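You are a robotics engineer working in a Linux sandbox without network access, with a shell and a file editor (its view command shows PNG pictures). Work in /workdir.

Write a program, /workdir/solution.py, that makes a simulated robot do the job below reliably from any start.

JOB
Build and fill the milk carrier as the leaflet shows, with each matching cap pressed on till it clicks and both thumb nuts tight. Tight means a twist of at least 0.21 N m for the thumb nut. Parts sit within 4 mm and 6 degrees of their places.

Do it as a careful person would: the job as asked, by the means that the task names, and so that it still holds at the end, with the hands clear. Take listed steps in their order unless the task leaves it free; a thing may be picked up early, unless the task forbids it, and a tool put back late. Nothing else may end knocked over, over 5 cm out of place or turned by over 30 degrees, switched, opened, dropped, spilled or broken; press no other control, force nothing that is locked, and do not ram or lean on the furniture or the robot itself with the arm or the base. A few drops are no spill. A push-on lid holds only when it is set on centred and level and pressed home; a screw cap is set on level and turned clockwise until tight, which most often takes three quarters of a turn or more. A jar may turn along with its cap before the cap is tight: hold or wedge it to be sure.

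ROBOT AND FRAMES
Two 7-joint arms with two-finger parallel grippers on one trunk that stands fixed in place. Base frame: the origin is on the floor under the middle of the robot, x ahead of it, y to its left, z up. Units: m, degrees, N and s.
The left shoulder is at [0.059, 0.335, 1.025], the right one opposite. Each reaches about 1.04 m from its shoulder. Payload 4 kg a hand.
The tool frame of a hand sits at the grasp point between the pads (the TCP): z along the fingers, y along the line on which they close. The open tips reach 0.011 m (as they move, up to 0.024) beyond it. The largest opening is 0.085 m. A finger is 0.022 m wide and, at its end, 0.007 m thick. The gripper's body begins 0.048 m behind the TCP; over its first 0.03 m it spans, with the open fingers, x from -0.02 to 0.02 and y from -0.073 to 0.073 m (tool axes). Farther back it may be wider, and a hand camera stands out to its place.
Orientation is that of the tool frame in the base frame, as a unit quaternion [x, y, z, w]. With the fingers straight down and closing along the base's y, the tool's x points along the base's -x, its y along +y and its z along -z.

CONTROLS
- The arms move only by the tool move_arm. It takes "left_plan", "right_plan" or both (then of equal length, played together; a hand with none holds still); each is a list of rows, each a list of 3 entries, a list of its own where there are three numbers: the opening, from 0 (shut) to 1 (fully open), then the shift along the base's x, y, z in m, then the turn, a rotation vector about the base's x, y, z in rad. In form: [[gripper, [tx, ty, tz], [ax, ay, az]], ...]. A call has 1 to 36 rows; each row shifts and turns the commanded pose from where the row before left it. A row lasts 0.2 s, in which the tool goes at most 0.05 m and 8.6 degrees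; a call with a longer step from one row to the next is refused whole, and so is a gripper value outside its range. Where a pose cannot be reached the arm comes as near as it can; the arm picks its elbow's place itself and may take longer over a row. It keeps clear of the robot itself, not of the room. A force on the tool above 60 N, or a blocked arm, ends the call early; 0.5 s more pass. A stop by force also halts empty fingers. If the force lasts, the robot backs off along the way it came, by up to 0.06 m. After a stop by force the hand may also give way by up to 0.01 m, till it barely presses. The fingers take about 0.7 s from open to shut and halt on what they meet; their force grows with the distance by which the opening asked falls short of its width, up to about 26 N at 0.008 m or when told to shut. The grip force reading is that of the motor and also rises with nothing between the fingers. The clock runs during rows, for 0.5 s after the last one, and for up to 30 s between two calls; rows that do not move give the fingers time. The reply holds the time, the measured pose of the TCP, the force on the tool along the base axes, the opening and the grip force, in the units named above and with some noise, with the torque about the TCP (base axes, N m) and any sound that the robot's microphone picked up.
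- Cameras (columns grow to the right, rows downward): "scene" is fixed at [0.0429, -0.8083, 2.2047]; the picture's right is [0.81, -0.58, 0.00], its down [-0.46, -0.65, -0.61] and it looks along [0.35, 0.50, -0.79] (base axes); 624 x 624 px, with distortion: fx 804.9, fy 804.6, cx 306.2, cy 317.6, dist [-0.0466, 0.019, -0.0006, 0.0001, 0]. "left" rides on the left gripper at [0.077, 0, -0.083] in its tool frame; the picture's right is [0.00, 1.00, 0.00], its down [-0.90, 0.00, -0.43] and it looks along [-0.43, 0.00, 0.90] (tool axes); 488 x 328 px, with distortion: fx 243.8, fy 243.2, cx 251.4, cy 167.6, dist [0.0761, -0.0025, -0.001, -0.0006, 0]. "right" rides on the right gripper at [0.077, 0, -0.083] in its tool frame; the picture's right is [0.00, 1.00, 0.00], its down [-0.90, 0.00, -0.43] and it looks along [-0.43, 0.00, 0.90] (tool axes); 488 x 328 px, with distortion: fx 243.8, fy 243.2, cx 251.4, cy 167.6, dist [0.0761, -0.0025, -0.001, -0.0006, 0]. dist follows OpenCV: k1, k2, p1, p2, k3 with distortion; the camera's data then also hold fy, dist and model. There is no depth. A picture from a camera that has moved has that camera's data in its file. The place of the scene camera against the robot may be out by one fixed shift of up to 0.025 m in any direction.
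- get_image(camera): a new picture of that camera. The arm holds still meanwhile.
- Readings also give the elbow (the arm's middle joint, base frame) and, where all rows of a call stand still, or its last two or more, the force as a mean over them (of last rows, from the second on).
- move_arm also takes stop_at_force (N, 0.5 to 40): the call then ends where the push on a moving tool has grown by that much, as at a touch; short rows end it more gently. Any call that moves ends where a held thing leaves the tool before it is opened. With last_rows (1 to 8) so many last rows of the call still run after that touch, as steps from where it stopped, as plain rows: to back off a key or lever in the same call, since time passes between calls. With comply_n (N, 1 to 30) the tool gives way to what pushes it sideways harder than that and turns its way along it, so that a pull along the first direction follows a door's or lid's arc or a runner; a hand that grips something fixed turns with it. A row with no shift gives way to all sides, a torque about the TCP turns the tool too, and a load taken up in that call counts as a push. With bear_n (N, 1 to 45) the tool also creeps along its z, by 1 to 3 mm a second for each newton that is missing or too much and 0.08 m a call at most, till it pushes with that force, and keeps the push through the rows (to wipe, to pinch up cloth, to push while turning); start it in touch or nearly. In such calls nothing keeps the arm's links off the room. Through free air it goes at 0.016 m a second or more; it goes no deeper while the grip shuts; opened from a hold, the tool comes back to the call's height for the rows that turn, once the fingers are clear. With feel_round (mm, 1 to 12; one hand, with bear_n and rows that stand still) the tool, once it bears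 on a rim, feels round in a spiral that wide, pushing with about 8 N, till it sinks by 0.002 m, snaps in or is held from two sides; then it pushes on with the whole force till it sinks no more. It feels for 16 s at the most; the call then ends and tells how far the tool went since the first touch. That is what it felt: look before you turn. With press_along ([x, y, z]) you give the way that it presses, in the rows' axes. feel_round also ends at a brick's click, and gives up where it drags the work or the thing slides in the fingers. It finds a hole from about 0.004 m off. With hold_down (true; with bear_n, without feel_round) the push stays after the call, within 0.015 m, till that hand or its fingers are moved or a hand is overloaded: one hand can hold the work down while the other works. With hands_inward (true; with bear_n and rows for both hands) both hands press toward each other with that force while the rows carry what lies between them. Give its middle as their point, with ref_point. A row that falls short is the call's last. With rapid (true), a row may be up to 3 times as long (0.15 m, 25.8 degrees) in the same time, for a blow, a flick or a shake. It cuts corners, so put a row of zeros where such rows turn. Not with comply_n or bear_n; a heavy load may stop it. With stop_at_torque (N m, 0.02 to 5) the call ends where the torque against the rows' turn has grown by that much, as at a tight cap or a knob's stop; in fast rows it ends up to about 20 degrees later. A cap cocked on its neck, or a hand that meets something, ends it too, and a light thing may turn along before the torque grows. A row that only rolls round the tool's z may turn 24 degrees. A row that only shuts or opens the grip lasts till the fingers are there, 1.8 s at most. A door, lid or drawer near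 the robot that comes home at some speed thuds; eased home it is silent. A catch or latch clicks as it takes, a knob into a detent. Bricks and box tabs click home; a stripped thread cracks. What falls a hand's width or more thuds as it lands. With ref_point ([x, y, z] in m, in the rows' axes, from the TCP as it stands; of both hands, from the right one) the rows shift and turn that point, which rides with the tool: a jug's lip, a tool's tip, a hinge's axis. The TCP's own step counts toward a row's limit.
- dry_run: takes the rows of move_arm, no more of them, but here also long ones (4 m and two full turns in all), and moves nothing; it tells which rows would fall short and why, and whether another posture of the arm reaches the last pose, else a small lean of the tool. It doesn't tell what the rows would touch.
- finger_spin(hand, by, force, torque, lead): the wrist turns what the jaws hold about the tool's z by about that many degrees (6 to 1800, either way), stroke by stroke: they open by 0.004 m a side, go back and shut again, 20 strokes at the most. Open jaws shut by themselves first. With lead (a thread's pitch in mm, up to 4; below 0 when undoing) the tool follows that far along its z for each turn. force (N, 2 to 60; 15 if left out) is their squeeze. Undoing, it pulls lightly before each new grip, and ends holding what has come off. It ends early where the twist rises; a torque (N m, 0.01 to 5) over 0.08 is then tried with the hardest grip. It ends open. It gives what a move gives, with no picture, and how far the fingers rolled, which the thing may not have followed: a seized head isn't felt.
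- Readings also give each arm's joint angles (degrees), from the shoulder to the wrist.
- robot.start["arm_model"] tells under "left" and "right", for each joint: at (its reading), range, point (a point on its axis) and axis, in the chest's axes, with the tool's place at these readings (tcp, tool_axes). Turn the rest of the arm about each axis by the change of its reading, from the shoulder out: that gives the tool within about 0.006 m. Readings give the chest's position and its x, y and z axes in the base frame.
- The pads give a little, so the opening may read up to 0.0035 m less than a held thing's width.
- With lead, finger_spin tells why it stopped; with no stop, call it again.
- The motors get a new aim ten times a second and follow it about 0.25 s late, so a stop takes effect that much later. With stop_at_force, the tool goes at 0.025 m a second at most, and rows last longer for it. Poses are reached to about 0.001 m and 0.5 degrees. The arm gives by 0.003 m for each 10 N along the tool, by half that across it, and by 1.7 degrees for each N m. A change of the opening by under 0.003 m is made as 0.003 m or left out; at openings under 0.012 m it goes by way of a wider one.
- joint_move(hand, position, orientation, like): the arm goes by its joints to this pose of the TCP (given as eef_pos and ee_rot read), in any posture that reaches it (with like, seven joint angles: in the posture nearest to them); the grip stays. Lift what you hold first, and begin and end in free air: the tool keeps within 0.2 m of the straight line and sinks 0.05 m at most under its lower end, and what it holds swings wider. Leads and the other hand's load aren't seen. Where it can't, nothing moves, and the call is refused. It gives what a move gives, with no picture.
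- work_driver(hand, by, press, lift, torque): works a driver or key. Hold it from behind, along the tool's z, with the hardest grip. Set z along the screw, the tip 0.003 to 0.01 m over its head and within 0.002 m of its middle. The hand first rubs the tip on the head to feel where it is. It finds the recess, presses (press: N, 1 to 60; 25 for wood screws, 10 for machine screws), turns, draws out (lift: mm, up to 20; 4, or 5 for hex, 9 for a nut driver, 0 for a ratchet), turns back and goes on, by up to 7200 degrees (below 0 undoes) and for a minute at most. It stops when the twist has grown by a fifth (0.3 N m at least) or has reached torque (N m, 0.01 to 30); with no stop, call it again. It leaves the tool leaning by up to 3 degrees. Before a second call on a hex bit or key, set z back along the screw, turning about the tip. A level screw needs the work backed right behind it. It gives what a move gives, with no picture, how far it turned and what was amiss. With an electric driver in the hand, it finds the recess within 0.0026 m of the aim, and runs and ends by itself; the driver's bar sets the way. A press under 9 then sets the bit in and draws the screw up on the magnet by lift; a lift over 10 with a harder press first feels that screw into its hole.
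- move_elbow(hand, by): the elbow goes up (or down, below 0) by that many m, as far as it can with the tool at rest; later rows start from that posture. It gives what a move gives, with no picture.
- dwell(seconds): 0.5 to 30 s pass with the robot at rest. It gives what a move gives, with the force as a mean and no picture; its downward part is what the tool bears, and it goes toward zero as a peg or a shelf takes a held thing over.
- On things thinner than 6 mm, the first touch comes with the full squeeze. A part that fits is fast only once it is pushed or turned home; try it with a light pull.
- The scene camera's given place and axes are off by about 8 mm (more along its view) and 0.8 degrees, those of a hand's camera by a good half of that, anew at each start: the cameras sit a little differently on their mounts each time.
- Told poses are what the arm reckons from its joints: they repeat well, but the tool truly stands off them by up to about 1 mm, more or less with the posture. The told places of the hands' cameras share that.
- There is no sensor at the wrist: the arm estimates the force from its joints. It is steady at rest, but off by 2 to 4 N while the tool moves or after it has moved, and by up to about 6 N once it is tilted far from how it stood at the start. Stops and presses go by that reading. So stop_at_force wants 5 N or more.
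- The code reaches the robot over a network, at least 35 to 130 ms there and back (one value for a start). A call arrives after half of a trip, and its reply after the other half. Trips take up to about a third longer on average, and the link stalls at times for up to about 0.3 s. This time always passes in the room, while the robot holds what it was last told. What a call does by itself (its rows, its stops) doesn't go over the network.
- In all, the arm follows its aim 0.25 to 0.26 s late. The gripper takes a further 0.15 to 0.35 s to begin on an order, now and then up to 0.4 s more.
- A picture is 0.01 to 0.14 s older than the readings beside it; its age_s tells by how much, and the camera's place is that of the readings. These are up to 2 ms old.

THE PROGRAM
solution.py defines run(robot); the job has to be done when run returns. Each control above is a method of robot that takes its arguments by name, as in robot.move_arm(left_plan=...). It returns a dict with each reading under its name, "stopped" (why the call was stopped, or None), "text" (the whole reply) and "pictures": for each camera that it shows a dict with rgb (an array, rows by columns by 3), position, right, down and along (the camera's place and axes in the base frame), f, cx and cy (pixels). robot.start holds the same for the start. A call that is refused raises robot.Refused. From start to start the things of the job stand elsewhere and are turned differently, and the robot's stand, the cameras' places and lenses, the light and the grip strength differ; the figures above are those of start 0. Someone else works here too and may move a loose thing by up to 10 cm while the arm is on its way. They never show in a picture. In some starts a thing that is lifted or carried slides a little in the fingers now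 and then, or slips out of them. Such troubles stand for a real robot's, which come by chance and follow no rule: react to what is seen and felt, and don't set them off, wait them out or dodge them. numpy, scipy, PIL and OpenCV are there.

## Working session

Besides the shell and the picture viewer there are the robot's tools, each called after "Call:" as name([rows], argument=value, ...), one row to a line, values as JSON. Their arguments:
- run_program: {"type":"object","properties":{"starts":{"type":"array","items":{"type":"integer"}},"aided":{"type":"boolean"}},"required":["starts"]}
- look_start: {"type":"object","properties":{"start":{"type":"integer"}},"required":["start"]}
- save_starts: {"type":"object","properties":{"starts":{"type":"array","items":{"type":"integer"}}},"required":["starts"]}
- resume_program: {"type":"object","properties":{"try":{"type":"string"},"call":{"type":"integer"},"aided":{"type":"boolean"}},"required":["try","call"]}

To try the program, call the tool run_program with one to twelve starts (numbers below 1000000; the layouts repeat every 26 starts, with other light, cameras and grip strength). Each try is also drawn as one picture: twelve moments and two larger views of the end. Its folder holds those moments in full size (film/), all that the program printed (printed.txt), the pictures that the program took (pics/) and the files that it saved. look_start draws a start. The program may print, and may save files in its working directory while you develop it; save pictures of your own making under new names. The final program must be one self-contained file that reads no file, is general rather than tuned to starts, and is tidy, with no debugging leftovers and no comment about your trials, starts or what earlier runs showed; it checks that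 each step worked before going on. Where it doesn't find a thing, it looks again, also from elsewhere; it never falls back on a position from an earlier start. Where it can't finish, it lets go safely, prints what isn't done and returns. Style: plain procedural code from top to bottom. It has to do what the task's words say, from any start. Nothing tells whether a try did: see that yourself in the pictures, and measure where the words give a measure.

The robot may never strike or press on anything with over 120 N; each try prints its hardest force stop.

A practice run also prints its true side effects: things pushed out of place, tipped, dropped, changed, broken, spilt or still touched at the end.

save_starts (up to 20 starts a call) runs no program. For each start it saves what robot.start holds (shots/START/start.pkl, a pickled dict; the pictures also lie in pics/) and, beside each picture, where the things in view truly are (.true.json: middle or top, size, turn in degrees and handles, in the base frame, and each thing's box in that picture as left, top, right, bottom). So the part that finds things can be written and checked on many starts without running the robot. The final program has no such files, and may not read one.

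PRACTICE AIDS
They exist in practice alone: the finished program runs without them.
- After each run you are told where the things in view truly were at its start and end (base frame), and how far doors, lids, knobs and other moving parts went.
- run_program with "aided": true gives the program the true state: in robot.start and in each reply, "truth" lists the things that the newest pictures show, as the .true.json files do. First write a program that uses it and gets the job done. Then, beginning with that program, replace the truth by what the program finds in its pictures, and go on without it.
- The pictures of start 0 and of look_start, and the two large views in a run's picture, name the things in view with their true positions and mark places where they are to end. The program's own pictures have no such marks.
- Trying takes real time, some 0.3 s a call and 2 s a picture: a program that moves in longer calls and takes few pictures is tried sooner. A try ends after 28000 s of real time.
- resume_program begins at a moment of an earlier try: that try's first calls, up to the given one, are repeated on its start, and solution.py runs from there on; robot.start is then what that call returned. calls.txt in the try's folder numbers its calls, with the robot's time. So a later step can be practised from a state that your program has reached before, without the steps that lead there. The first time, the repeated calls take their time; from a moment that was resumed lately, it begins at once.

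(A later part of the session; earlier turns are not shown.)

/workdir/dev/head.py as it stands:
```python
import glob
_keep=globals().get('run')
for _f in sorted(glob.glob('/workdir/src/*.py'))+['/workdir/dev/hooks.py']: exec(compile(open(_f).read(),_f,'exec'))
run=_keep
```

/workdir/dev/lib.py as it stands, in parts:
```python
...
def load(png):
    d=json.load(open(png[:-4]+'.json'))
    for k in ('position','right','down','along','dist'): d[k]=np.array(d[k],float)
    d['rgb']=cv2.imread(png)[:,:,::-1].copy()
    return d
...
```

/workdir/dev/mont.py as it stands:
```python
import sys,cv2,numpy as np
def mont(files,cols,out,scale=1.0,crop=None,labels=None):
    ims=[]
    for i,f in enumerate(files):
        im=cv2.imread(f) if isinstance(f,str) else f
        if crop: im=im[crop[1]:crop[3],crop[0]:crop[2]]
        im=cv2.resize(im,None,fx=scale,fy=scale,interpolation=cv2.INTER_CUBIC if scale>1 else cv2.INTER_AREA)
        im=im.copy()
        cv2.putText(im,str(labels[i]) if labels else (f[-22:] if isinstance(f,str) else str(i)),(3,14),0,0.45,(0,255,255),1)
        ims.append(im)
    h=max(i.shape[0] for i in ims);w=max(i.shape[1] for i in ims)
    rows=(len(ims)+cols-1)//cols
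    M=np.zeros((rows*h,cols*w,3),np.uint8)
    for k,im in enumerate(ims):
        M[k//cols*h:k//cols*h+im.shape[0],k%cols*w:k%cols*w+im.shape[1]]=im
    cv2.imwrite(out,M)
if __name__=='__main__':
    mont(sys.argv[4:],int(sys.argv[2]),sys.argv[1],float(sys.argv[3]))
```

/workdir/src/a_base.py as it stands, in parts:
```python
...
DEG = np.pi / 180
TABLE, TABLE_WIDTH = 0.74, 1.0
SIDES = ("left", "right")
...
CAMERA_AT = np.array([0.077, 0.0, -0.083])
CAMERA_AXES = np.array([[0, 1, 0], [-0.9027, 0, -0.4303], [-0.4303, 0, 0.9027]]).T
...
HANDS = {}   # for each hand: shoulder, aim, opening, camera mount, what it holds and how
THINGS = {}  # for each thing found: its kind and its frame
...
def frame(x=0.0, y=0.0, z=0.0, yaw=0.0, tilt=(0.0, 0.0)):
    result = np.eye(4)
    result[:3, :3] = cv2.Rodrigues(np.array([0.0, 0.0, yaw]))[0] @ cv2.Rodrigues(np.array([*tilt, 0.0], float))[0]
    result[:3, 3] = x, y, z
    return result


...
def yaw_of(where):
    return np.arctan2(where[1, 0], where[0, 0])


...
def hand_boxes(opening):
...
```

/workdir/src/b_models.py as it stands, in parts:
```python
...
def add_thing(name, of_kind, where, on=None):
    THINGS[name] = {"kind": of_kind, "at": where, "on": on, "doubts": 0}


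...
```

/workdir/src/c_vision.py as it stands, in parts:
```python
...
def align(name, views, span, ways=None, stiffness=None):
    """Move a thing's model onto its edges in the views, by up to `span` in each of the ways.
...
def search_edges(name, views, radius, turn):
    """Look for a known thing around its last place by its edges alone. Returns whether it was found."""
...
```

View /tmp/a.png

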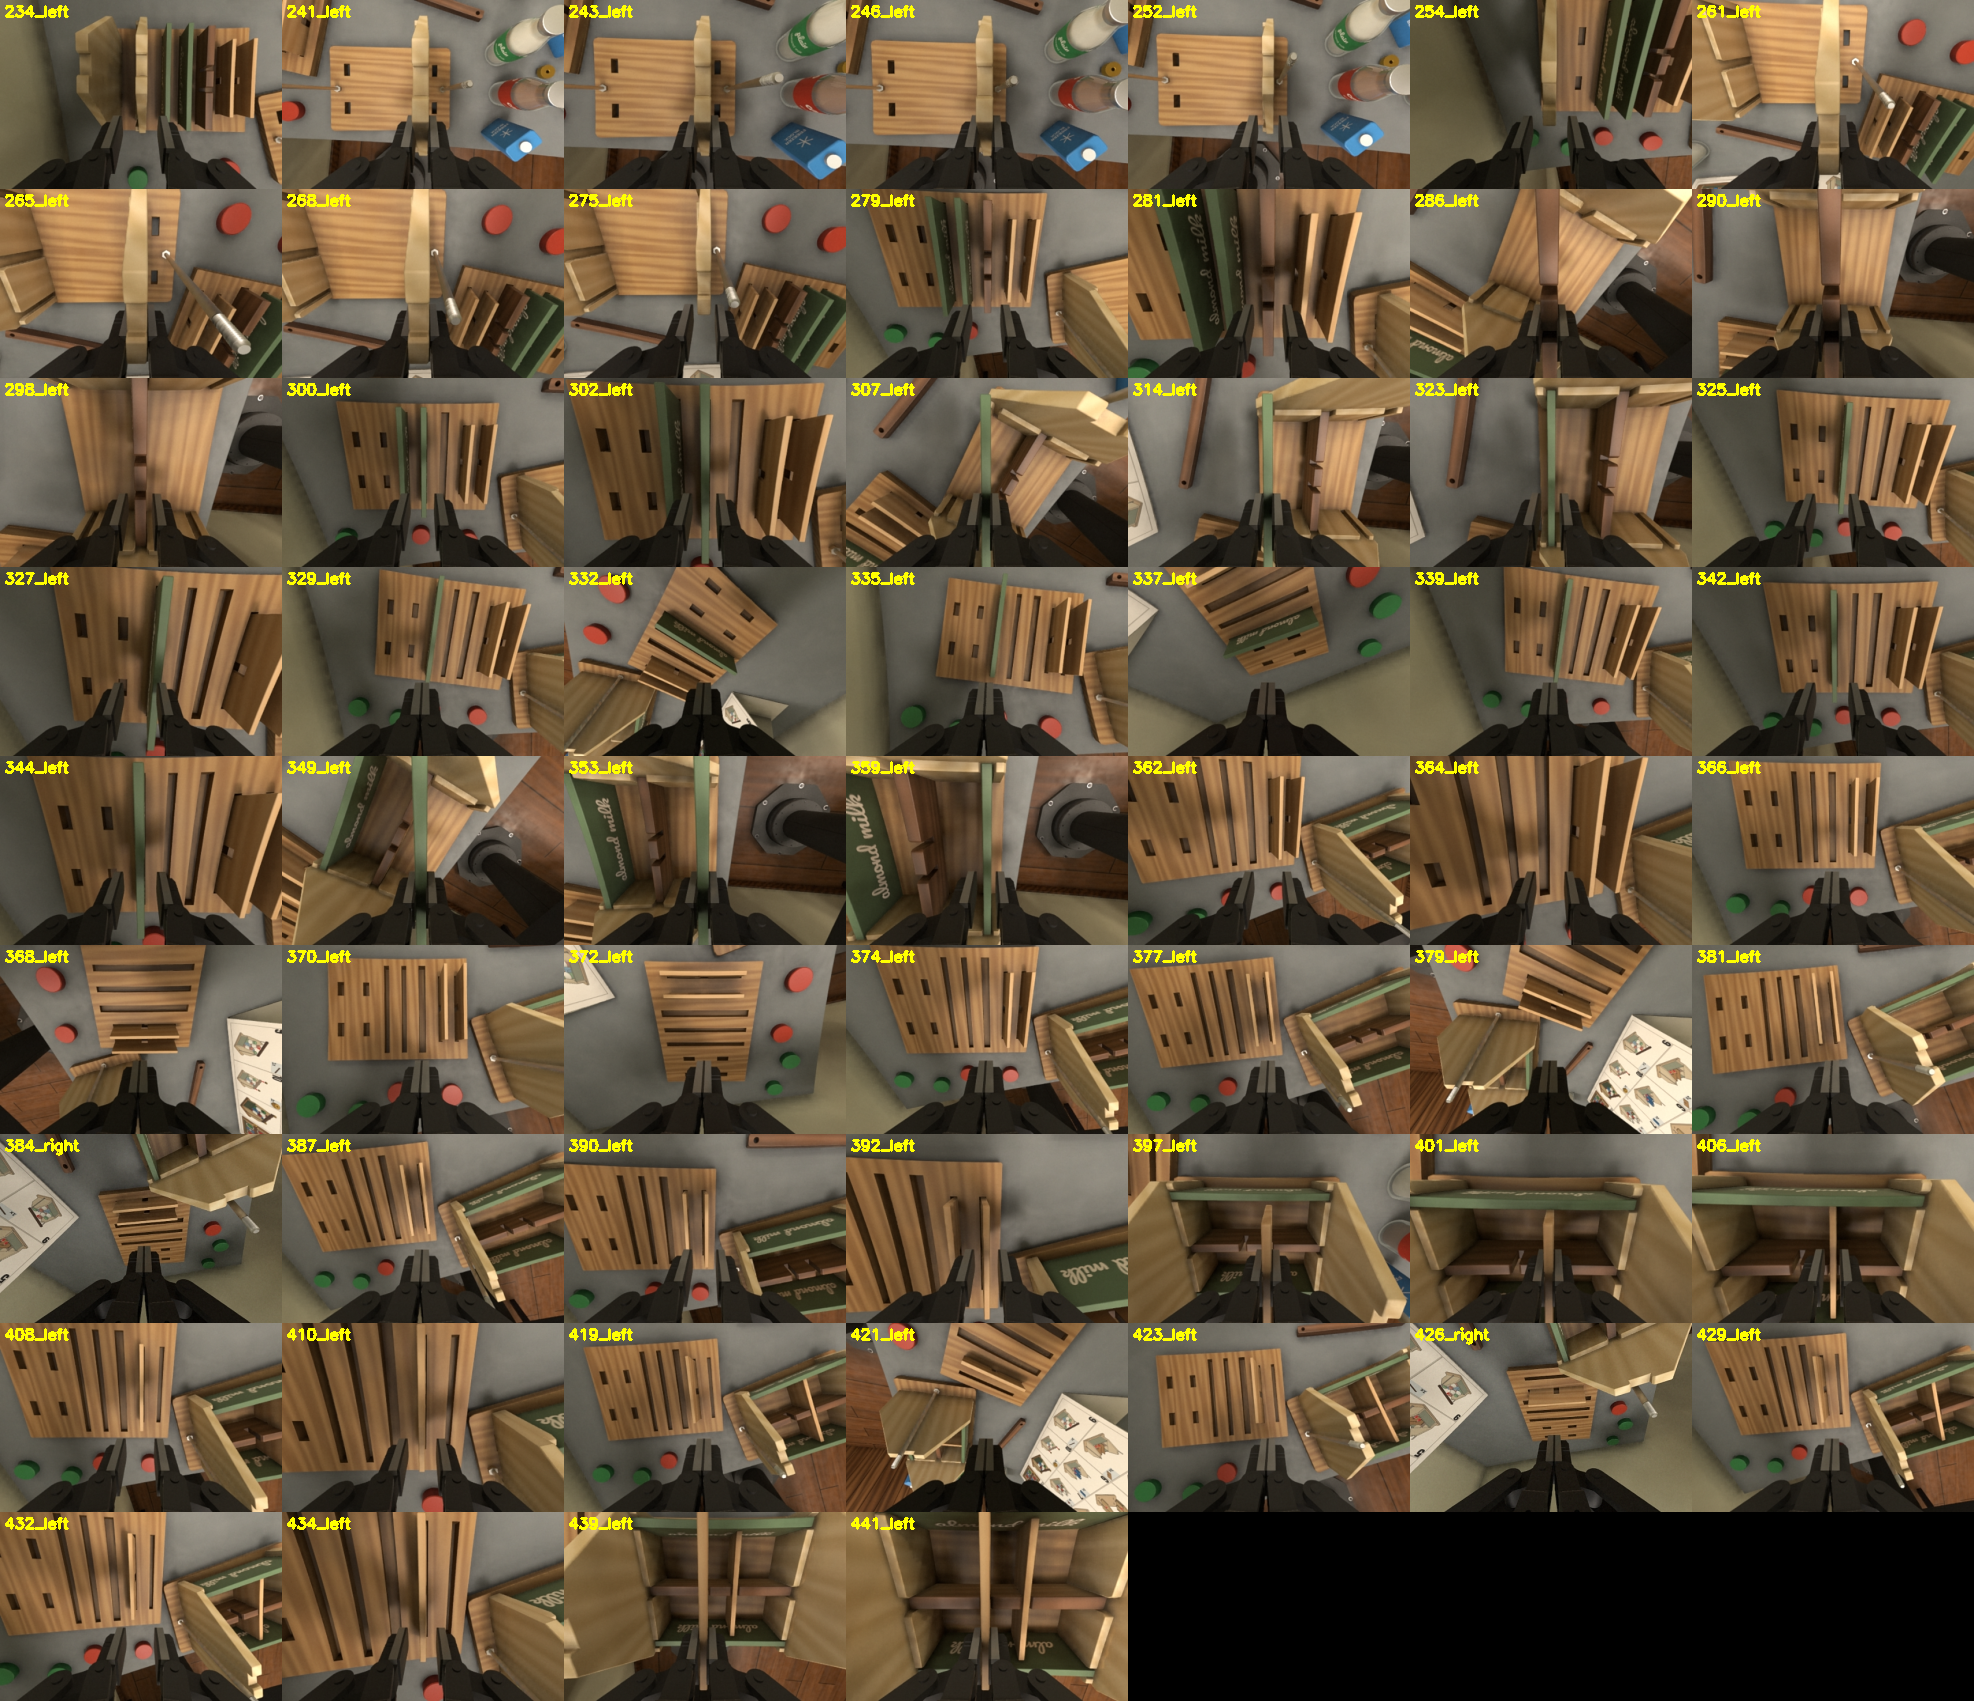

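View /tmp/b.png

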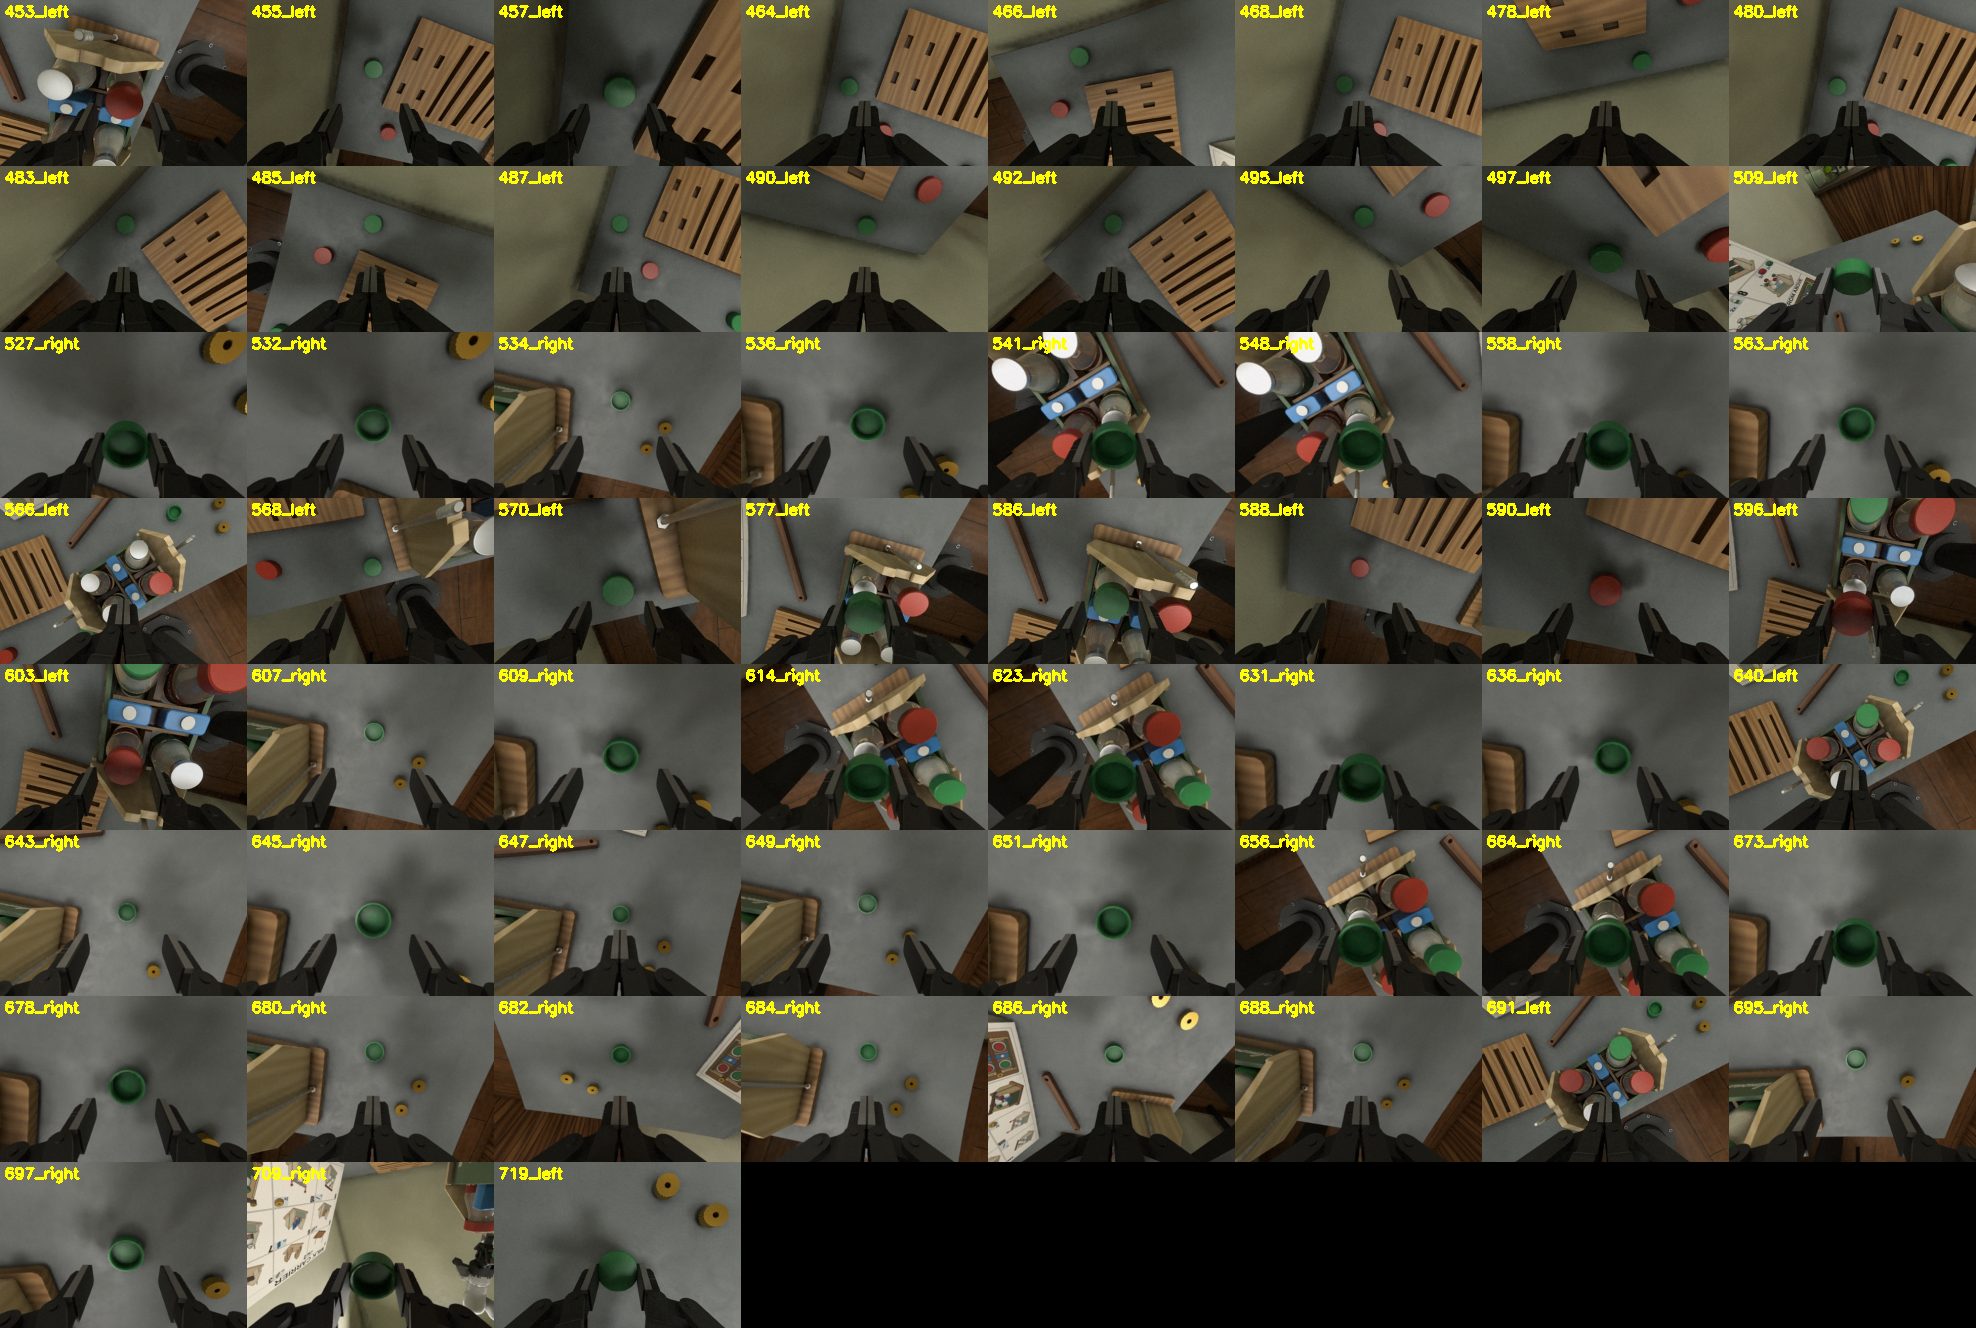

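```bash
cd /workdir; cat src/c_vision.py; sed -n 95,149p src/b_models.py
```

```text
# ---------------------------------------------------------------- seeing

def make_view(camera, picture):
    view = {"camera": camera, "image": picture["rgb"].astype(np.float32), "told": np.eye(4), "hand": NOTHING,
            "lens": (picture["f"], picture["fy"], picture["cx"], picture["cy"], *picture["dist"])}
    view["told"][:3] = np.column_stack([picture[key] for key in ("right", "down", "along", "position")])
    if camera in SIDES:
        view["tool"] = tool(camera)
        view["tool"][:3, :3] = view["told"][:3, :3] @ CAMERA_AXES.T
        view["told"][:3, 3] = placed(view["tool"], CAMERA_AT)
        view["hand"] = view["tool"] @ hand_boxes(float(np.clip(reading(camera, "opening"), 0, WIDEST)))[6:]
    return view


def snap(camera):
    view = make_view(camera, STATE["robot"].get_image(camera=camera)["pictures"][camera])
    if camera in SIDES and HANDS[camera]["holds"]:
        THINGS[HANDS[camera]["holds"]]["at"] = view["tool"] @ HANDS[camera]["grip"]
    return view


def moved(where, twist):
    """The frame shifted and turned in its own axes."""
    step = np.eye(4)
    step[:3, :3], step[:3, 3] = cv2.Rodrigues(np.array(twist[3:], float))[0], twist[:3]
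    return where @ step


def eye_of(view):
    return moved(view["told"], HANDS[view["camera"]]["mount"]) if view["camera"] in SIDES else view["told"]


def project(view, points, eye=None):
    """The pixels of points, and whether they lie in the picture."""
    eye = eye_of(view) if eye is None else eye
    local = (points - eye[:3, 3]) @ eye[:3, :3]
    fx, fy, cx, cy, k1, k2, p1, p2, k3 = view["lens"]
    x, y = local[..., 0] / np.maximum(local[..., 2], 0.005), local[..., 1] / np.maximum(local[..., 2], 0.005)
    r = np.minimum(x * x + y * y, 3.0)
    scale = 1 + r * (k1 + r * (k2 + r * k3))
    u = fx * (x * scale + 2 * p1 * x * y + p2 * (r + 2 * x * x)) + cx
    v = fy * (y * scale + 2 * p2 * x * y + p1 * (r + 2 * y * y)) + cy
    (rows, columns), rim = view["image"].shape[:2], view.get("rim", 3)
    return np.stack([u, v], -1), (local[..., 2] > 0.02) & (u > rim) & (u < columns - 1 - rim) & (v > rim) & (v < rows - 1 - rim)


def tints(view):
    logs = np.log(cv2.GaussianBlur(view["image"], (0, 0), 0.8) + 4)
    return np.dstack([logs[..., 0] - logs[..., 1], logs[..., 1] - logs[..., 2], logs[..., 1]])


def table_grey(views):
    """The most common nearly neutral tint of middling brightness."""
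    samples = np.vstack([tints(view)[::3, ::3].reshape(-1, 3) for view in views])
    samples = samples[(np.abs(samples - [0.02, 0.06, 4.65]) < [0.16, 0.16, 0.55]).all(1)]
    grey = np.median(samples, axis=0)
    for width in (0.08, 0.05, 0.04):
        grey = np.median(samples[(np.abs(samples - grey)[:, :2] < width).all(1)], axis=0)
    return grey


def colour_map(view):
    """For each pixel, one bit for each colour that it may have."""
    if "colours" not in view:
        tint = tints(view) - STATE.get(view["camera"] + " grey", table_grey([view]))
        view["colours"] = sum(2 ** bit * (cv2.inRange(tint, np.array(span[::2], float), np.array(span[1::2], float)) > 0)
                              for bit, span in enumerate(COLOURS.values()))
    return view["colours"]


def cover_map(view, names):
    """For each pixel, the height of the tallest known thing or finger that it shows."""
    cover = np.zeros(view["image"].shape[:2], np.float32)
    boxes = np.concatenate([boxes_of(names), view["hand"]])
    corners = (boxes[:, None, :3] @ np.array(list(itertools.product((-1, 1), (-1, 1), (-1, 1), (1,))))[..., None])[..., 0]
    pixels, tops = np.clip(project(view, corners)[0], -2000, 2000), corners[..., 2].max(1)
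    for i in np.argsort(tops):
        cv2.fillConvexPoly(cover, cv2.convexHull(pixels[i].round().astype(np.int32)), float(tops[i]))
    return cv2.dilate(cover, np.ones((5, 5), np.uint8))


def movables(but=()):
    return [name for name in THINGS if name not in ("table", "leaflet", *but)]


def probe(views, covers, samples, spots, is_round):
    """For a thing at each of the spots (x, y, z, yaw): in how many views each sample has its colour, and in how many it shows."""
    wanted = samples[:, 3].round().astype(int)
    hits, shown = np.zeros((2, len(spots), len(samples)))
    for view, cover in zip(views, covers):
        away = view["told"][:2, 3] - spots[:, :2]
        turn = np.exp(1j * (np.arctan2(away[:, 1:], away[:, :1]) if is_round else spots[:, 3:])) * (samples[:, 0] + 1j * samples[:, 1])
        points = spots[:, None, :3] + np.stack([turn.real, turn.imag, 0 * turn.real + samples[:, 2]], -1)
        pixels, inside = project(view, points)
        u, v = np.where(inside[..., None], pixels + 0.5, 0).astype(int).transpose(2, 0, 1)
        inside &= cover[v, u] < points[..., 2] + 0.001
        hits += inside & ((colour_map(view)[v, u] & np.abs(wanted) > 0) == (wanted > 0))
        shown += inside
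    return hits, shown


def candidates(of_kind, views, middle, radius, step=0.005, yaws=None):
    """Frames within the radius at which the colours fit this kind of thing, best first, with their scores."""
    model, covers = KINDS[of_kind], [cover_map(view, movables()) for view in views]
    samples, is_round = model["probes"], not model["symmetry"]
    if yaws is None:
        yaws = np.arange(0, model["symmetry"] or 0.1, min(1.5 * step / model["radius"], 20 * DEG))
    grid = np.mgrid[-radius:radius:step, -radius:radius:step].reshape(2, -1).T
    grid = grid[np.linalg.norm(grid, axis=1) < radius] + middle[:2]
    grid = np.column_stack([grid, np.full(len(grid), model["height"]), np.full(len(grid), yaws[len(yaws) // 2])])
    hits, shown = probe(views, covers, samples[:1], grid, is_round)
    grid = grid[(hits[:, 0] > 0.3 * shown[:, 0]) | (of_kind == "table")]
    spots, scores = [], []
    for yaw in yaws:
        spots.append(np.column_stack([grid[:, :3], np.full(len(grid), yaw)]))
        hits, shown = probe(views, covers, samples, spots[-1], is_round)
        scores.append(((hits + 0.1) / (shown + 0.2)) @ samples[:, 4])
    spots, scores = np.vstack(spots), np.concatenate(scores)
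    while len(spots) and scores.max() > 0.55:
        best = np.argmax(scores)
        yield frame(*spots[best]), scores[best]
        keep = np.linalg.norm((spots - spots[best])[:, :2], axis=1) > 0.025
        spots, scores = spots[keep], scores[keep]


def trace(view, name, span):
    """The points on a thing's edges that the view shows, their pixels and normals, and the contrast along each normal."""
    edges, where, eye = model_of(name)["edges"], THINGS[name]["at"], eye_of(view)
    points = placed(where, edges[:, :3])
    along, first, second = (edges[:, 3:12].reshape(-1, 3, 3) @ where[:3, :3].T).transpose(1, 0, 2)
    sight = eye[:3, 3] - points
    distance = np.linalg.norm(sight, axis=1)
    widths = np.column_stack([(first * sight).sum(1), (second * sight).sum(1)]) * edges[:, 12:] * view["lens"][0] / distance[:, None] ** 2
    outline = widths[:, 0] * widths[:, 1] < 0
    crease = (widths.min(1) > 2) & ((first * second).sum(1) < 0.87)
    pixels, inside = project(view, points)
    tangent = project(view, points + 0.001 * along)[0] - pixels
    keep = np.flatnonzero(inside & (outline | crease) & (np.linalg.norm(tangent, axis=1) > 0.3e-3 * view["lens"][0] / distance))
    if len(keep):
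        keep = keep[~hidden(eye[:3, 3], points[keep], np.concatenate([boxes_of(movables([name])), view["hand"]]))]
    if len(keep):
        keep = keep[~hidden(eye[:3, 3], points[keep], boxes_of([name]), 0.006)]
    if not len(keep):
        return None
    pixels, tangent = pixels[keep], unit(tangent[keep])
    normal = tangent[:, ::-1] * [-1, 1]
    half = int(4 * (np.clip(1.5 * span * view["lens"][0] / distance[keep].min(), 0, 45) + 4))
    line = pixels[:, None] + normal[:, None] * (np.arange(-half - 3, half + 4) / 4)[:, None]
    profile = sum(cv2.remap(view["image"], *(line + k * tangent[:, None]).astype(np.float32).transpose(2, 0, 1), cv2.INTER_CUBIC,
                            borderMode=cv2.BORDER_REPLICATE) for k in (-1, 0, 1)) / 3
    contrast = np.linalg.norm(profile[:, 6:] - profile[:, :-6], axis=2)
    level = cv2.blur(profile.mean(2), (25, 1))[:, 3:-3]
    return {"view": view, "points": edges[keep, :3], "pixels": pixels, "normal": normal, "contrast": contrast / (level + 30)}


def trace_all(views, name, span):
    """The traces of a thing and of the boards that it carries, with their points in its own frame."""
    traces = []
    for view, part in itertools.product(views, members(name)):
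        seen = trace(view, part, span) if part == name or THINGS[part]["kind"] not in LOOSE else None
        if seen:
            traces.append(dict(seen, points=placed(np.linalg.inv(THINGS[name]["at"]) @ THINGS[part]["at"], seen["points"])))
    return traces


def shifts(seen, where, eye=None):
    """How far along their normals the traced points lie, in pixels, with the thing at another frame."""
    return ((project(seen["view"], placed(where, seen["points"]), eye)[0] - seen["pixels"]) * seen["normal"]).sum(1)


def peaks(seen, near, width):
    """The place of the best edge within `width` pixels of `near` on each normal, and its weight."""
    contrast = seen["contrast"]
    half, rows = contrast.shape[1] // 2, np.arange(len(contrast))
    away = (np.arange(-half + 1, half) / 4 - near[:, None]) / width
    top = (contrast[:, 1:-1] >= contrast[:, 2:]) & (contrast[:, 1:-1] > contrast[:, :-2]) & (np.abs(away) < 1)
    merit = top * contrast[:, 1:-1] * (1 - 0.7 * away ** 2)
    index = np.argmax(merit, axis=1) + 1
    before, peak, after = contrast[rows, index - 1], contrast[rows, index], contrast[rows, index + 1]
    place = (index - half + 0.5 * (before - after) / np.minimum(before - 2 * peak + after, -1e-9)) / 4
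    weight = (merit.max(1) > 0) * np.clip((peak - 0.04) / 0.15, 0, 1)
    return np.where(weight > 0, place, near), weight


def edge_strength(view, pixels, normals):
    """How well pixels lie on edges that run across these normals: near 1 on clear edges and 0 off them."""
    if "tensor" not in view:
        image = cv2.GaussianBlur(cv2.resize(view["image"], None, fx=3, fy=3, interpolation=cv2.INTER_CUBIC), (0, 0), 2)
        dy, dx = np.gradient(image, 1 / 3, axis=(0, 1))
        tensor = np.dstack([(dx * dx).sum(2), 2 * (dx * dy).sum(2), (dy * dy).sum(2)])
        usual = cv2.GaussianBlur(tensor[..., 0] + tensor[..., 2], (0, 0), 8) + (0.02 * (image.mean(2) + 30)) ** 2
        view["tensor"] = tensor / (2.5 * usual[..., None])
    u, v = np.moveaxis((3 * pixels + 1.5).astype(int), -1, 0)
    return np.minimum((view["tensor"][v, u] * (normals[..., [0, 0, 1]] * normals[..., [0, 1, 1]])).sum(-1), 1.2)


def edge_match(view, frames, points, normals, weights):
    """For each frame, the weighted mean edge strength at a thing's points."""
    pixels, inside = project(view, points @ frames[:, :3, :3].transpose(0, 2, 1) + frames[:, None, :3, 3])
    return (inside * edge_strength(view, pixels * inside[..., None], normals)) @ weights / np.maximum(inside @ weights, 0.7 * weights.sum())


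def on_table(name):
    """The ways in which a thing can move on the table, each scaled to move its edges by about one unit."""
    model, axes = model_of(name), THINGS[name]["at"][:3, :3]
    ways = np.kron(np.diag([1, 1 / model["radius"]]), axes)
    return ways[[0, 1, 5] if model["symmetry"] or abs(axes[2, 2]) < 0.95 else [0, 1]]


def align(name, views, span, ways=None, stiffness=None):
    """Move a thing's model onto its edges in the views, by up to `span` in each of the ways.

    Returns the share of its edge points that lie on edges and the uncertainty of each way.
    """
    ways = on_table(name) if ways is None else ways
    stiffness = np.full(len(ways), 0.3 / span) if stiffness is None else stiffness
    start, total = THINGS[name]["at"], np.zeros(len(ways))
    for coarse in (True, False):
        traces = trace_all(views, name, span if coarse else 0.001)
        if not traces:
            return 0.0, np.full(len(ways), span)
        slopes = [np.column_stack([shifts(seen, moved(start, (total + 1e-4 * way) @ ways)) for way in np.eye(len(ways))]) / 1e-4 for seen in traces]
        slope, step = np.vstack(slopes), np.zeros(len(ways))
        if coarse:
            count = min(len(ways), 3)
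            steps = int(np.clip(span * np.percentile(np.abs(slope[:, :count]).max(1), 80), 2, 11 if count == 3 else 30))
            grid = np.array(list(itertools.product(np.linspace(-span, span, 2 * steps + 1), repeat=count)), np.float32)
            merit = np.zeros(len(grid))
            for seen, part in zip(traces, slopes):
                few = slice(None, None, 1 + len(slope) // 500)
                contrast = np.tanh(seen["contrast"][few] / 0.25)
                index = np.clip(4 * grid @ part[few, :count].T.astype(np.float32) + contrast.shape[1] / 2, 0, contrast.shape[1] - 1)
                merit += contrast[np.arange(len(contrast)), index.astype(int)].sum(1)
            step[:count] = grid[np.argmax(merit * (1 - 0.03 * (grid ** 2).sum(1) / span ** 2))]
        for width in (2.5, 2.0) if coarse else (1.5, 1.5):
            place, weight = np.hstack([peaks(seen, part @ step, width) for seen, part in zip(traces, slopes)])
            for _ in range(4):
                trust = weight / (1 + ((place - slope @ step) / (0.3 * width)) ** 2)
                normal = slope.T @ (slope * trust[:, None]) + np.diag(stiffness ** 2)
                step = np.linalg.solve(normal, slope.T @ (trust * place) - stiffness ** 2 * total)
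        total = total + step
        set_frame(name, moved(start, total @ ways))
    share = np.mean((weight > 0.3) * (np.abs(place - slope @ step) < 0.8)) * min(1, len(place) / 12)
    return share, 0.5 * np.sqrt(np.diag(np.linalg.inv(normal)))


def search(of_kind, count, views, middle, radius, span=0.006, least=1.15, **grid):
    """The frames of up to `count` new things of a kind within the radius, whose colours and edges both fit."""
    tried = []
    for where, score in itertools.islice(candidates(of_kind, views, middle, radius, **grid), 2 * count + 4):
        add_thing("trial", of_kind, where)
        share = align("trial", views, span)[0]
        tried.append((score + share, THINGS.pop("trial")["at"]))
    taken, found = boxes_of(movables() if of_kind in LOOSE else []), []
    for merit, where in sorted(tried, key=lambda trial: -trial[0]):
        boxes = where @ KINDS[of_kind]["boxes"]
        if merit > least and len(found) < count and gaps(boxes[None], taken)[0] > -0.006:
            found.append(where)
            taken = np.concatenate([taken, boxes])
    return found


def search_edges(name, views, radius, turn):
    """Look for a known thing around its last place by its edges alone. Returns whether it was found."""
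    start, tried = THINGS[name]["at"], []
    grid = np.mgrid[-radius:radius:0.002, -radius:radius:0.002].reshape(2, -1).T
    grid = np.array([frame(x, y) for x, y in grid if np.hypot(x, y) < radius])
    traces = trace_all(views, name, 0.001)
    few = slice(None, None, 1 + sum(len(seen["points"]) for seen in traces) // 240)
    weights = [np.ones(len(seen["points"][few])) for seen in traces]
    for yaw in np.arange(-turn, turn, 0.003 / model_of(name)["radius"]):
        frames = grid @ start @ frame(yaw=yaw)
        merit = sum(edge_match(seen["view"], frames, seen["points"][few], seen["normal"][few], weight) * weight.sum() for seen, weight in zip(traces, weights))
        tried.append((np.max(merit), frames[np.argmax(merit)]))
    best, most = start, 0.5
    for _, where in sorted(tried, key=lambda trial: -trial[0])[:8]:
        set_frame(name, where)
        share = align(name, views, 0.003)[0]
        if share > most:
            best, most = THINGS[name]["at"], share
    set_frame(name, best)
    return best is not start


def paint_of(name, views):
    """Whether a bottle's label or a cap is red or green; None if the views don't show it."""
    spot = np.array([[*THINGS[name]["at"][:3, 3], 0]])
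    samples = model_of(name)["probes"]
    samples = samples[samples[:, 3] == PAINT]
    covers = [cover_map(view, movables([name])) for view in views]
    red, green = (probe(views, covers, samples * [1, 1, 1, colours(paint) / PAINT, 1], spot, True)[0].sum() for paint in ("red", "green"))
    return "red" if red > 2 * green + 1 else "green" if green > 2 * red + 1 else None


def trace_pads(view, span):
    """The trace of the shut pads, at the depth at which they fit the view best."""
    options = []
    for depth in (0, -span / 2.5, span / 2.5):
        add_thing("pads", "pads", view["tool"] @ PADS @ frame(z=depth))
        options.append((align("pads", [view], span, np.eye(6)[:2])[0], trace(view, "pads", 0.001)))
    del THINGS["pads"]
    return max(options, key=lambda option: option[0])[1]


def calibrate(views):
    """Fit the mounts of the hands' cameras to the edges of the floor and of the shut pads."""
    blends = []
    for side in SIDES:
        own = [view for view in views if view["camera"] == side]
        blends += [dict(view, image=np.mean([each["image"] for each in own], axis=0), hand=NOTHING) for view in own[:1]]
    for floor_span, pad_span in ((0.016, None), (0.002, 0.012), (0.002, 0.002), (0.001, 0.001)):
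        floor, found = THINGS["floor"]["at"], []
        for view in views:
            if align("floor", [view], floor_span)[0] > 0.4:
                found.append((None, trace(view, "floor", 0.001)))
            THINGS["floor"]["at"] = floor
        found += [(view["tool"] @ PADS, trace_pads(view, pad_span)) for view in blends if pad_span]
        found = [(where, seen, *peaks(seen, np.zeros(len(seen["points"])), 1.5)) for where, seen in found if seen]

        def misfit(values):
            at, mount = moved(floor, values[12:] @ on_table("floor")), dict(zip(SIDES, values[:12].reshape(2, 6)))
            errors = [(shifts(seen, at if where is None else where, moved(seen["view"]["told"], mount[seen["view"]["camera"]])) - place) * weight
                      for where, seen, place, weight in found]
            return np.concatenate(errors + [values * ([100, 100, 100, 50, 50, 50] * 2 + [10] * 3)])

        values = np.concatenate([HANDS[side]["mount"] for side in SIDES] + [np.zeros(3)])
        values = least_squares(misfit, values, loss="soft_l1", f_scale=0.3, x_scale=1e-3, max_nfev=25).x
        THINGS["floor"]["at"] = moved(floor, values[12:] @ on_table("floor"))
        for side, mount in zip(SIDES, values[:12].reshape(2, 6)):
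            HANDS[side]["mount"] = mount
    for s in (-1, 1):
        boxes += [beam([s * 0.0623, 0, 0.065], [s * 0.0038, 0, 0.152], [0, 0.005, 0, 0.025]),
                  box(s * 0.01, s * 0.0242, -0.005, 0.005, 0.16, 0.166), box(s * 0.0285, s * 0.0515, -0.005, 0.005, -0.012, 0),
                  box(s * 0.0075, s * 0.063, 0.005, 0.011, 0, 0.071), box(s * 0.075, s * 0.083, 0.005, 0.011, 0, 0.071)]
        edges.append(prism(oblong(0.0277, 0.003, s * 0.0353, 0.008), 0, 0.071, ends=(1,), sides=False, shortest=0.01))
    edges += [cross_edges([x], -0.005, 0.005, z, 7) for x, z in ((0.01, 0.1603), (0.0101, 0.1633), (0.0242, 0.165), (0.083, 0.0783))]
    edges += [cross_edges([0.0831], -0.005, 0.011, 0.0005, 9), cross_edges([0.008, 0.063, 0.0757, 0.0815], 0.006, 0.011, 0.071, 4)]
    return kind(boxes, edges, height=TABLE + 0.012, symmetry=2 * np.pi)


def bore(radius, low, high, count=8):
    """The rims of a round hole, as far as they can be seen from its two ends."""
    return prism(circle(radius, count=count)[::-1], low, high, sides=False)


def disc(radius, tint, boxes, edges):
    return kind(boxes, edges, probes((tint, circle(0.65 * radius, count=8), 0.016), (colours("dull"), circle(radius + 0.016, count=12), 0.007)))


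def patch(places, heights, depth):
    return list(itertools.product(places, (-depth, depth), heights))


def pad_strips():
    """The light strips on the sides of the shut pads, with x toward the wrist and z toward the camera."""
    edges = np.vstack([prism(oblong(0.017, 0.0025, -0.0037, s * 0.00323), 0, 0.011, ends=(1,), sides=False, spacing=0.0015) for s in (-1, 1)])
    edges[:, 9:] = 0, 0, -1, 1, 1
    return kind([box(-0.024, 0.01, -0.005, 0.005, 0, 0.001)], [edges], symmetry=np.pi)


GREY, WHITE, WOOD, BLUE, OLIVE = map(colours, ("grey", "white", "wood", "blue", "olive"))
PAINT = colours("red", "green")
MORTISES = [(x, y) for x in (-0.04, 0.04) for y in (-0.091, 0.091)]
ROD, ROD_TOP = 0.108, 0.193
SHEET, PADS = frame(tilt=(0, 30 * DEG)), frame(tilt=(0, 90 * DEG))
KINDS = {
    "floor": kind([box(-0.088, 0.088, -0.124, 0.124, -0.016, 0)]
                  + [box(-0.003, 0.003, y - 0.003, y + 0.003, 0, ROD_TOP) for y in (-ROD, ROD)],
                  [prism(oblong(0.088, 0.124, corner=0.01), -0.016, 0, ends=(1,), sides=False, shortest=0.02, spacing=0.005)]
                  + [prism(oblong(0.0125, 0.0056, *at)[::-1], -0.016, 0, ends=(1,), sides=False) for at in MORTISES],
                  probes((WOOD, np.vstack([[0, 0], oblong(0.078, 0.114, corner=0.05), oblong(0.078, 0.114)]), 0),
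                         (-WOOD, oblong(0.1, 0.136, corner=0.05), -0.008), (colours("dark"), MORTISES, 0)),
                  TABLE + 0.016, np.pi),
    "rack": kind([box(-0.1, 0.1, -0.089, 0.182, 0, 0.018)],
                 [prism(oblong(0.1, 0.1355, y=0.0465), 0, 0.018, ends=(1,), sides=False, spacing=0.006)],
                 probes((colours("wood", "brown"), [(0, 0)] + [(x, y) for x in (-0.02, 0.02) for y in (0.11, 0.158)], 0.06),
                        (OLIVE, [(x, y) for x in (0, -0.07, 0.07) for y in (0.036, 0.07)], 0.07),
                        (WOOD, [(x, y) for x in (-0.092, 0.092) for y in (-0.08, -0.04, 0.02, 0.06)], 0.02),
                        (GREY, [(x, y) for x in (-0.118, 0.118) for y in (-0.07, 0, 0.06)] + [(-0.06, -0.1), (0.06, -0.1)], 0.01)),
                 symmetry=2 * np.pi),
    "table": kind([box(-0.9, 0.8, 0, 0.2, 0, 1.0), box(0, 0.8, -1.2, 0, -0.05, -0.001)],
                  [prism([(0, 0), (0, -0.8), (0.001, -0.001), (0.5, 0)], -0.001, 0, ends=(1,), sides=False, spacing=0.012)],
                  probes((GREY, [(0.025, -0.025), (0.15, -0.025), (0.3, -0.025), (0.45, -0.025)], 0),
                         (GREY, [(0.015, -0.1 * k) for k in range(1, 9)], 0),
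                         (-GREY, [(0.1 * k, 0.012) for k in range(5)], 0),
```

```bash
cd /workdir; cat > dev/tidyview.py <<'EOF'
exec(open('/workdir/dev/off.py').read())
import glob,json
def tv(run,n,opening=0.0):
    f=[f for f in glob.glob(f'/workdir/runs/{run}/pics/{n:03d}_*.png') if 'scene' not in f][0];j=json.load(open(f[:-4]+'.json'));cam=f[:-4].split('_')[-1]
    v={'camera':cam,'image':cv2.imread(f)[:,:,::-1].astype(np.float32),'told':np.eye(4),'lens':(j['f'],j['fy'],j['cx'],j['cy'],*j['dist']),'n':n}
    v['told'][:3]=np.column_stack([j[k] for k in ('right','down','along','position')])
    v['tool']=np.eye(4);v['tool'][:3,:3]=v['told'][:3,:3]@CAMERA_AXES.T;v['tool'][:3,3]=v['told'][:3,3]-v['tool'][:3,:3]@CAMERA_AT
    v['hand']=v['tool']@hand_boxes(opening);v['hand']=v['hand'][6:]
    return v
for s in SIDES: HANDS[s]={'mount':np.zeros(6),'holds':None}
EOF
cat > /tmp/rk.py <<'EOF'
exec(open('/workdir/dev/tidyview.py').read())
start=frame(0.732,0.193,TABLE,-9*DEG)
for n,op in ((234,.03),(279,.03),(300,.03),(325,.03),(329,0),(342,.03),(362,.03),(366,0),(377,0),(408,.03),(419,0),(432,.03)):
    v=tv('043_start189',n,op);THINGS.clear();add_thing('rack','rack',start)
    ok=search_edges('rack',[v],0.05,12*DEG);w=THINGS['rack']['at'];t=v['tool']
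    print(n,ok,'rack',r3(w[:2,3]*1000),r3(yaw_of(w)/DEG),'share %.2f'%align('rack',[v],0.001)[0],'| tool in start rack frame',r3((np.linalg.inv(start)@t)[:3,3]*1000))
EOF
OMP_NUM_THREADS=1 python3 /tmp/rk.py; sed -n '255,372p' runs/043_start189/calls.txt | awk '{printf "%s:%s:%s  ", $1,$2,substr($4,1,5)}'; ls runs/043_start189/film
```

```text
234 True rack [733.0, 176.7] -9.9 share 0.57 | tool in start rack frame [-60.0, 112.6, 202.6]
279 False rack [732.0, 193.0] -9.0 share 0.43 | tool in start rack frame [-16.2, 1.0, 195.9]
300 True rack [736.1, 200.1] -9.9 share 0.56 | tool in start rack frame [-11.8, 36.8, 197.3]
325 True rack [721.8, 157.1] -13.3 share 0.68 | tool in start rack frame [-5.8, 71.6, 194.2]
329 True rack [725.2, 169.7] -13.3 share 0.51 | tool in start rack frame [-57.4, 68.3, 220.7]
342 True rack [729.1, 186.9] -13.3 share 0.59 | tool in start rack frame [-7.4, 56.0, 194.3]
362 True rack [732.6, 219.3] -13.2 share 0.89 | tool in start rack frame [-37.7, -0.3, 198.7]
366 True rack [725.0, 190.2] -13.3 share 0.69 | tool in start rack frame [-66.5, -14.6, 218.1]
377 True rack [724.8, 184.5] -13.2 share 0.54 | tool in start rack frame [-68.1, -77.2, 234.5]
408 True rack [736.3, 236.9] -13.7 share 0.66 | tool in start rack frame [-39.0, -53.3, 195.9]
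419 True rack [725.6, 185.6] -13.7 share 0.56 | tool in start rack frame [-67.2, -68.7, 252.9]
432 True rack [738.3, 240.6] -13.7 share 0.94 | tool in start rack frame [-39.6, -38.1, 197.6]
255:521.1:move_  256:522.4:move_  257:523.8:move_  258:525.4:move_  259:525.6:get_i  260:530.2:move_  261:530.3:get_i  262:531.6:move_  263:531.7:get_i  264:534.4:move_  265:535.8:move_  266:537.4:move_  267:545.5:move_  268:545.5:get_i  269:546.5:move_  270:547.3:move_  271:548.1:move_  272:548.9:move_  273:551.3:move_  274:551.4:get_i  275:552.3:move_  276:553.1:move_  277:553.9:move_  278:554.7:move_  279:559.5:move_  280:560.9:move_  281:562.3:move_  282:563.9:move_  283:564.0:get_i  284:568.5:move_  285:568.6:get_i  286:569.9:move_  287:570.0:get_i  288:572.6:move_  289:572.7:get_i  290:575.9:move_  291:577.5:move_  292:577.6:get_i  293:581.7:move_  294:581.8:get_i  295:586.1:move_  296:586.2:get_i  297:590.3:move_  298:590.4:get_i  299:614.2:move_  300:614.3:get_i  301:615.5:move_  302:615.6:get_i  303:618.3:move_  304:619.9:move_  305:621.5:move_  306:630.1:move_  307:630.2:get_i  308:631.1:move_  309:632.0:move_  310:634.5:move_  311:634.6:get_i  312:635.5:move_  313:641.1:move_  314:642.4:move_  315:644.2:move_  316:645.9:move_  317:646.0:get_i  318:651.0:move_  319:651.1:get_i  320:652.6:move_  321:652.7:get_i  322:654.2:move_  323:654.3:get_i  324:657.6:move_  325:657.7:get_i  326:661.0:move_  327:661.1:get_i  328:664.4:move_  329:664.5:get_i  330:667.8:move_  331:667.9:get_i  332:687.4:move_  333:687.5:get_i  334:691.6:move_  335:691.7:get_i  336:696.0:move_  337:696.1:get_i  338:698.0:move_  339:701.6:move_  340:701.7:get_i  341:705.6:move_  342:707.8:move_  343:707.9:get_i  344:728.9:move_  345:729.0:get_i  346:730.4:move_  347:730.5:get_i  348:733.2:move_  349:734.8:move_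  350:736.4:move_  351:743.7:move_  352:743.8:get_i  353:744.7:move_  354:745.5:move_  355:748.9:move_  356:749.0:get_i  357:752.3:move_  358:753.7:move_  359:754.9:move_  360:756.5:move_  361:756.6:get_i  362:760.4:move_  363:760.5:get_i  364:761.9:move_  365:762.0:get_i  366:764.7:move_  367:766.1:move_  368:767.7:move_  369:769.6:move_  370:771.0:move_  371:772.6:move_  372:773.9:move_  00_0s.png
01_46s.png
02_110s.png
03_152s.png
04_279s.png
05_394s.png
06_614s.png
07_862s.png
08_1070s.png
09_1255s.png
10_1597s.png
11_1881s.png
```

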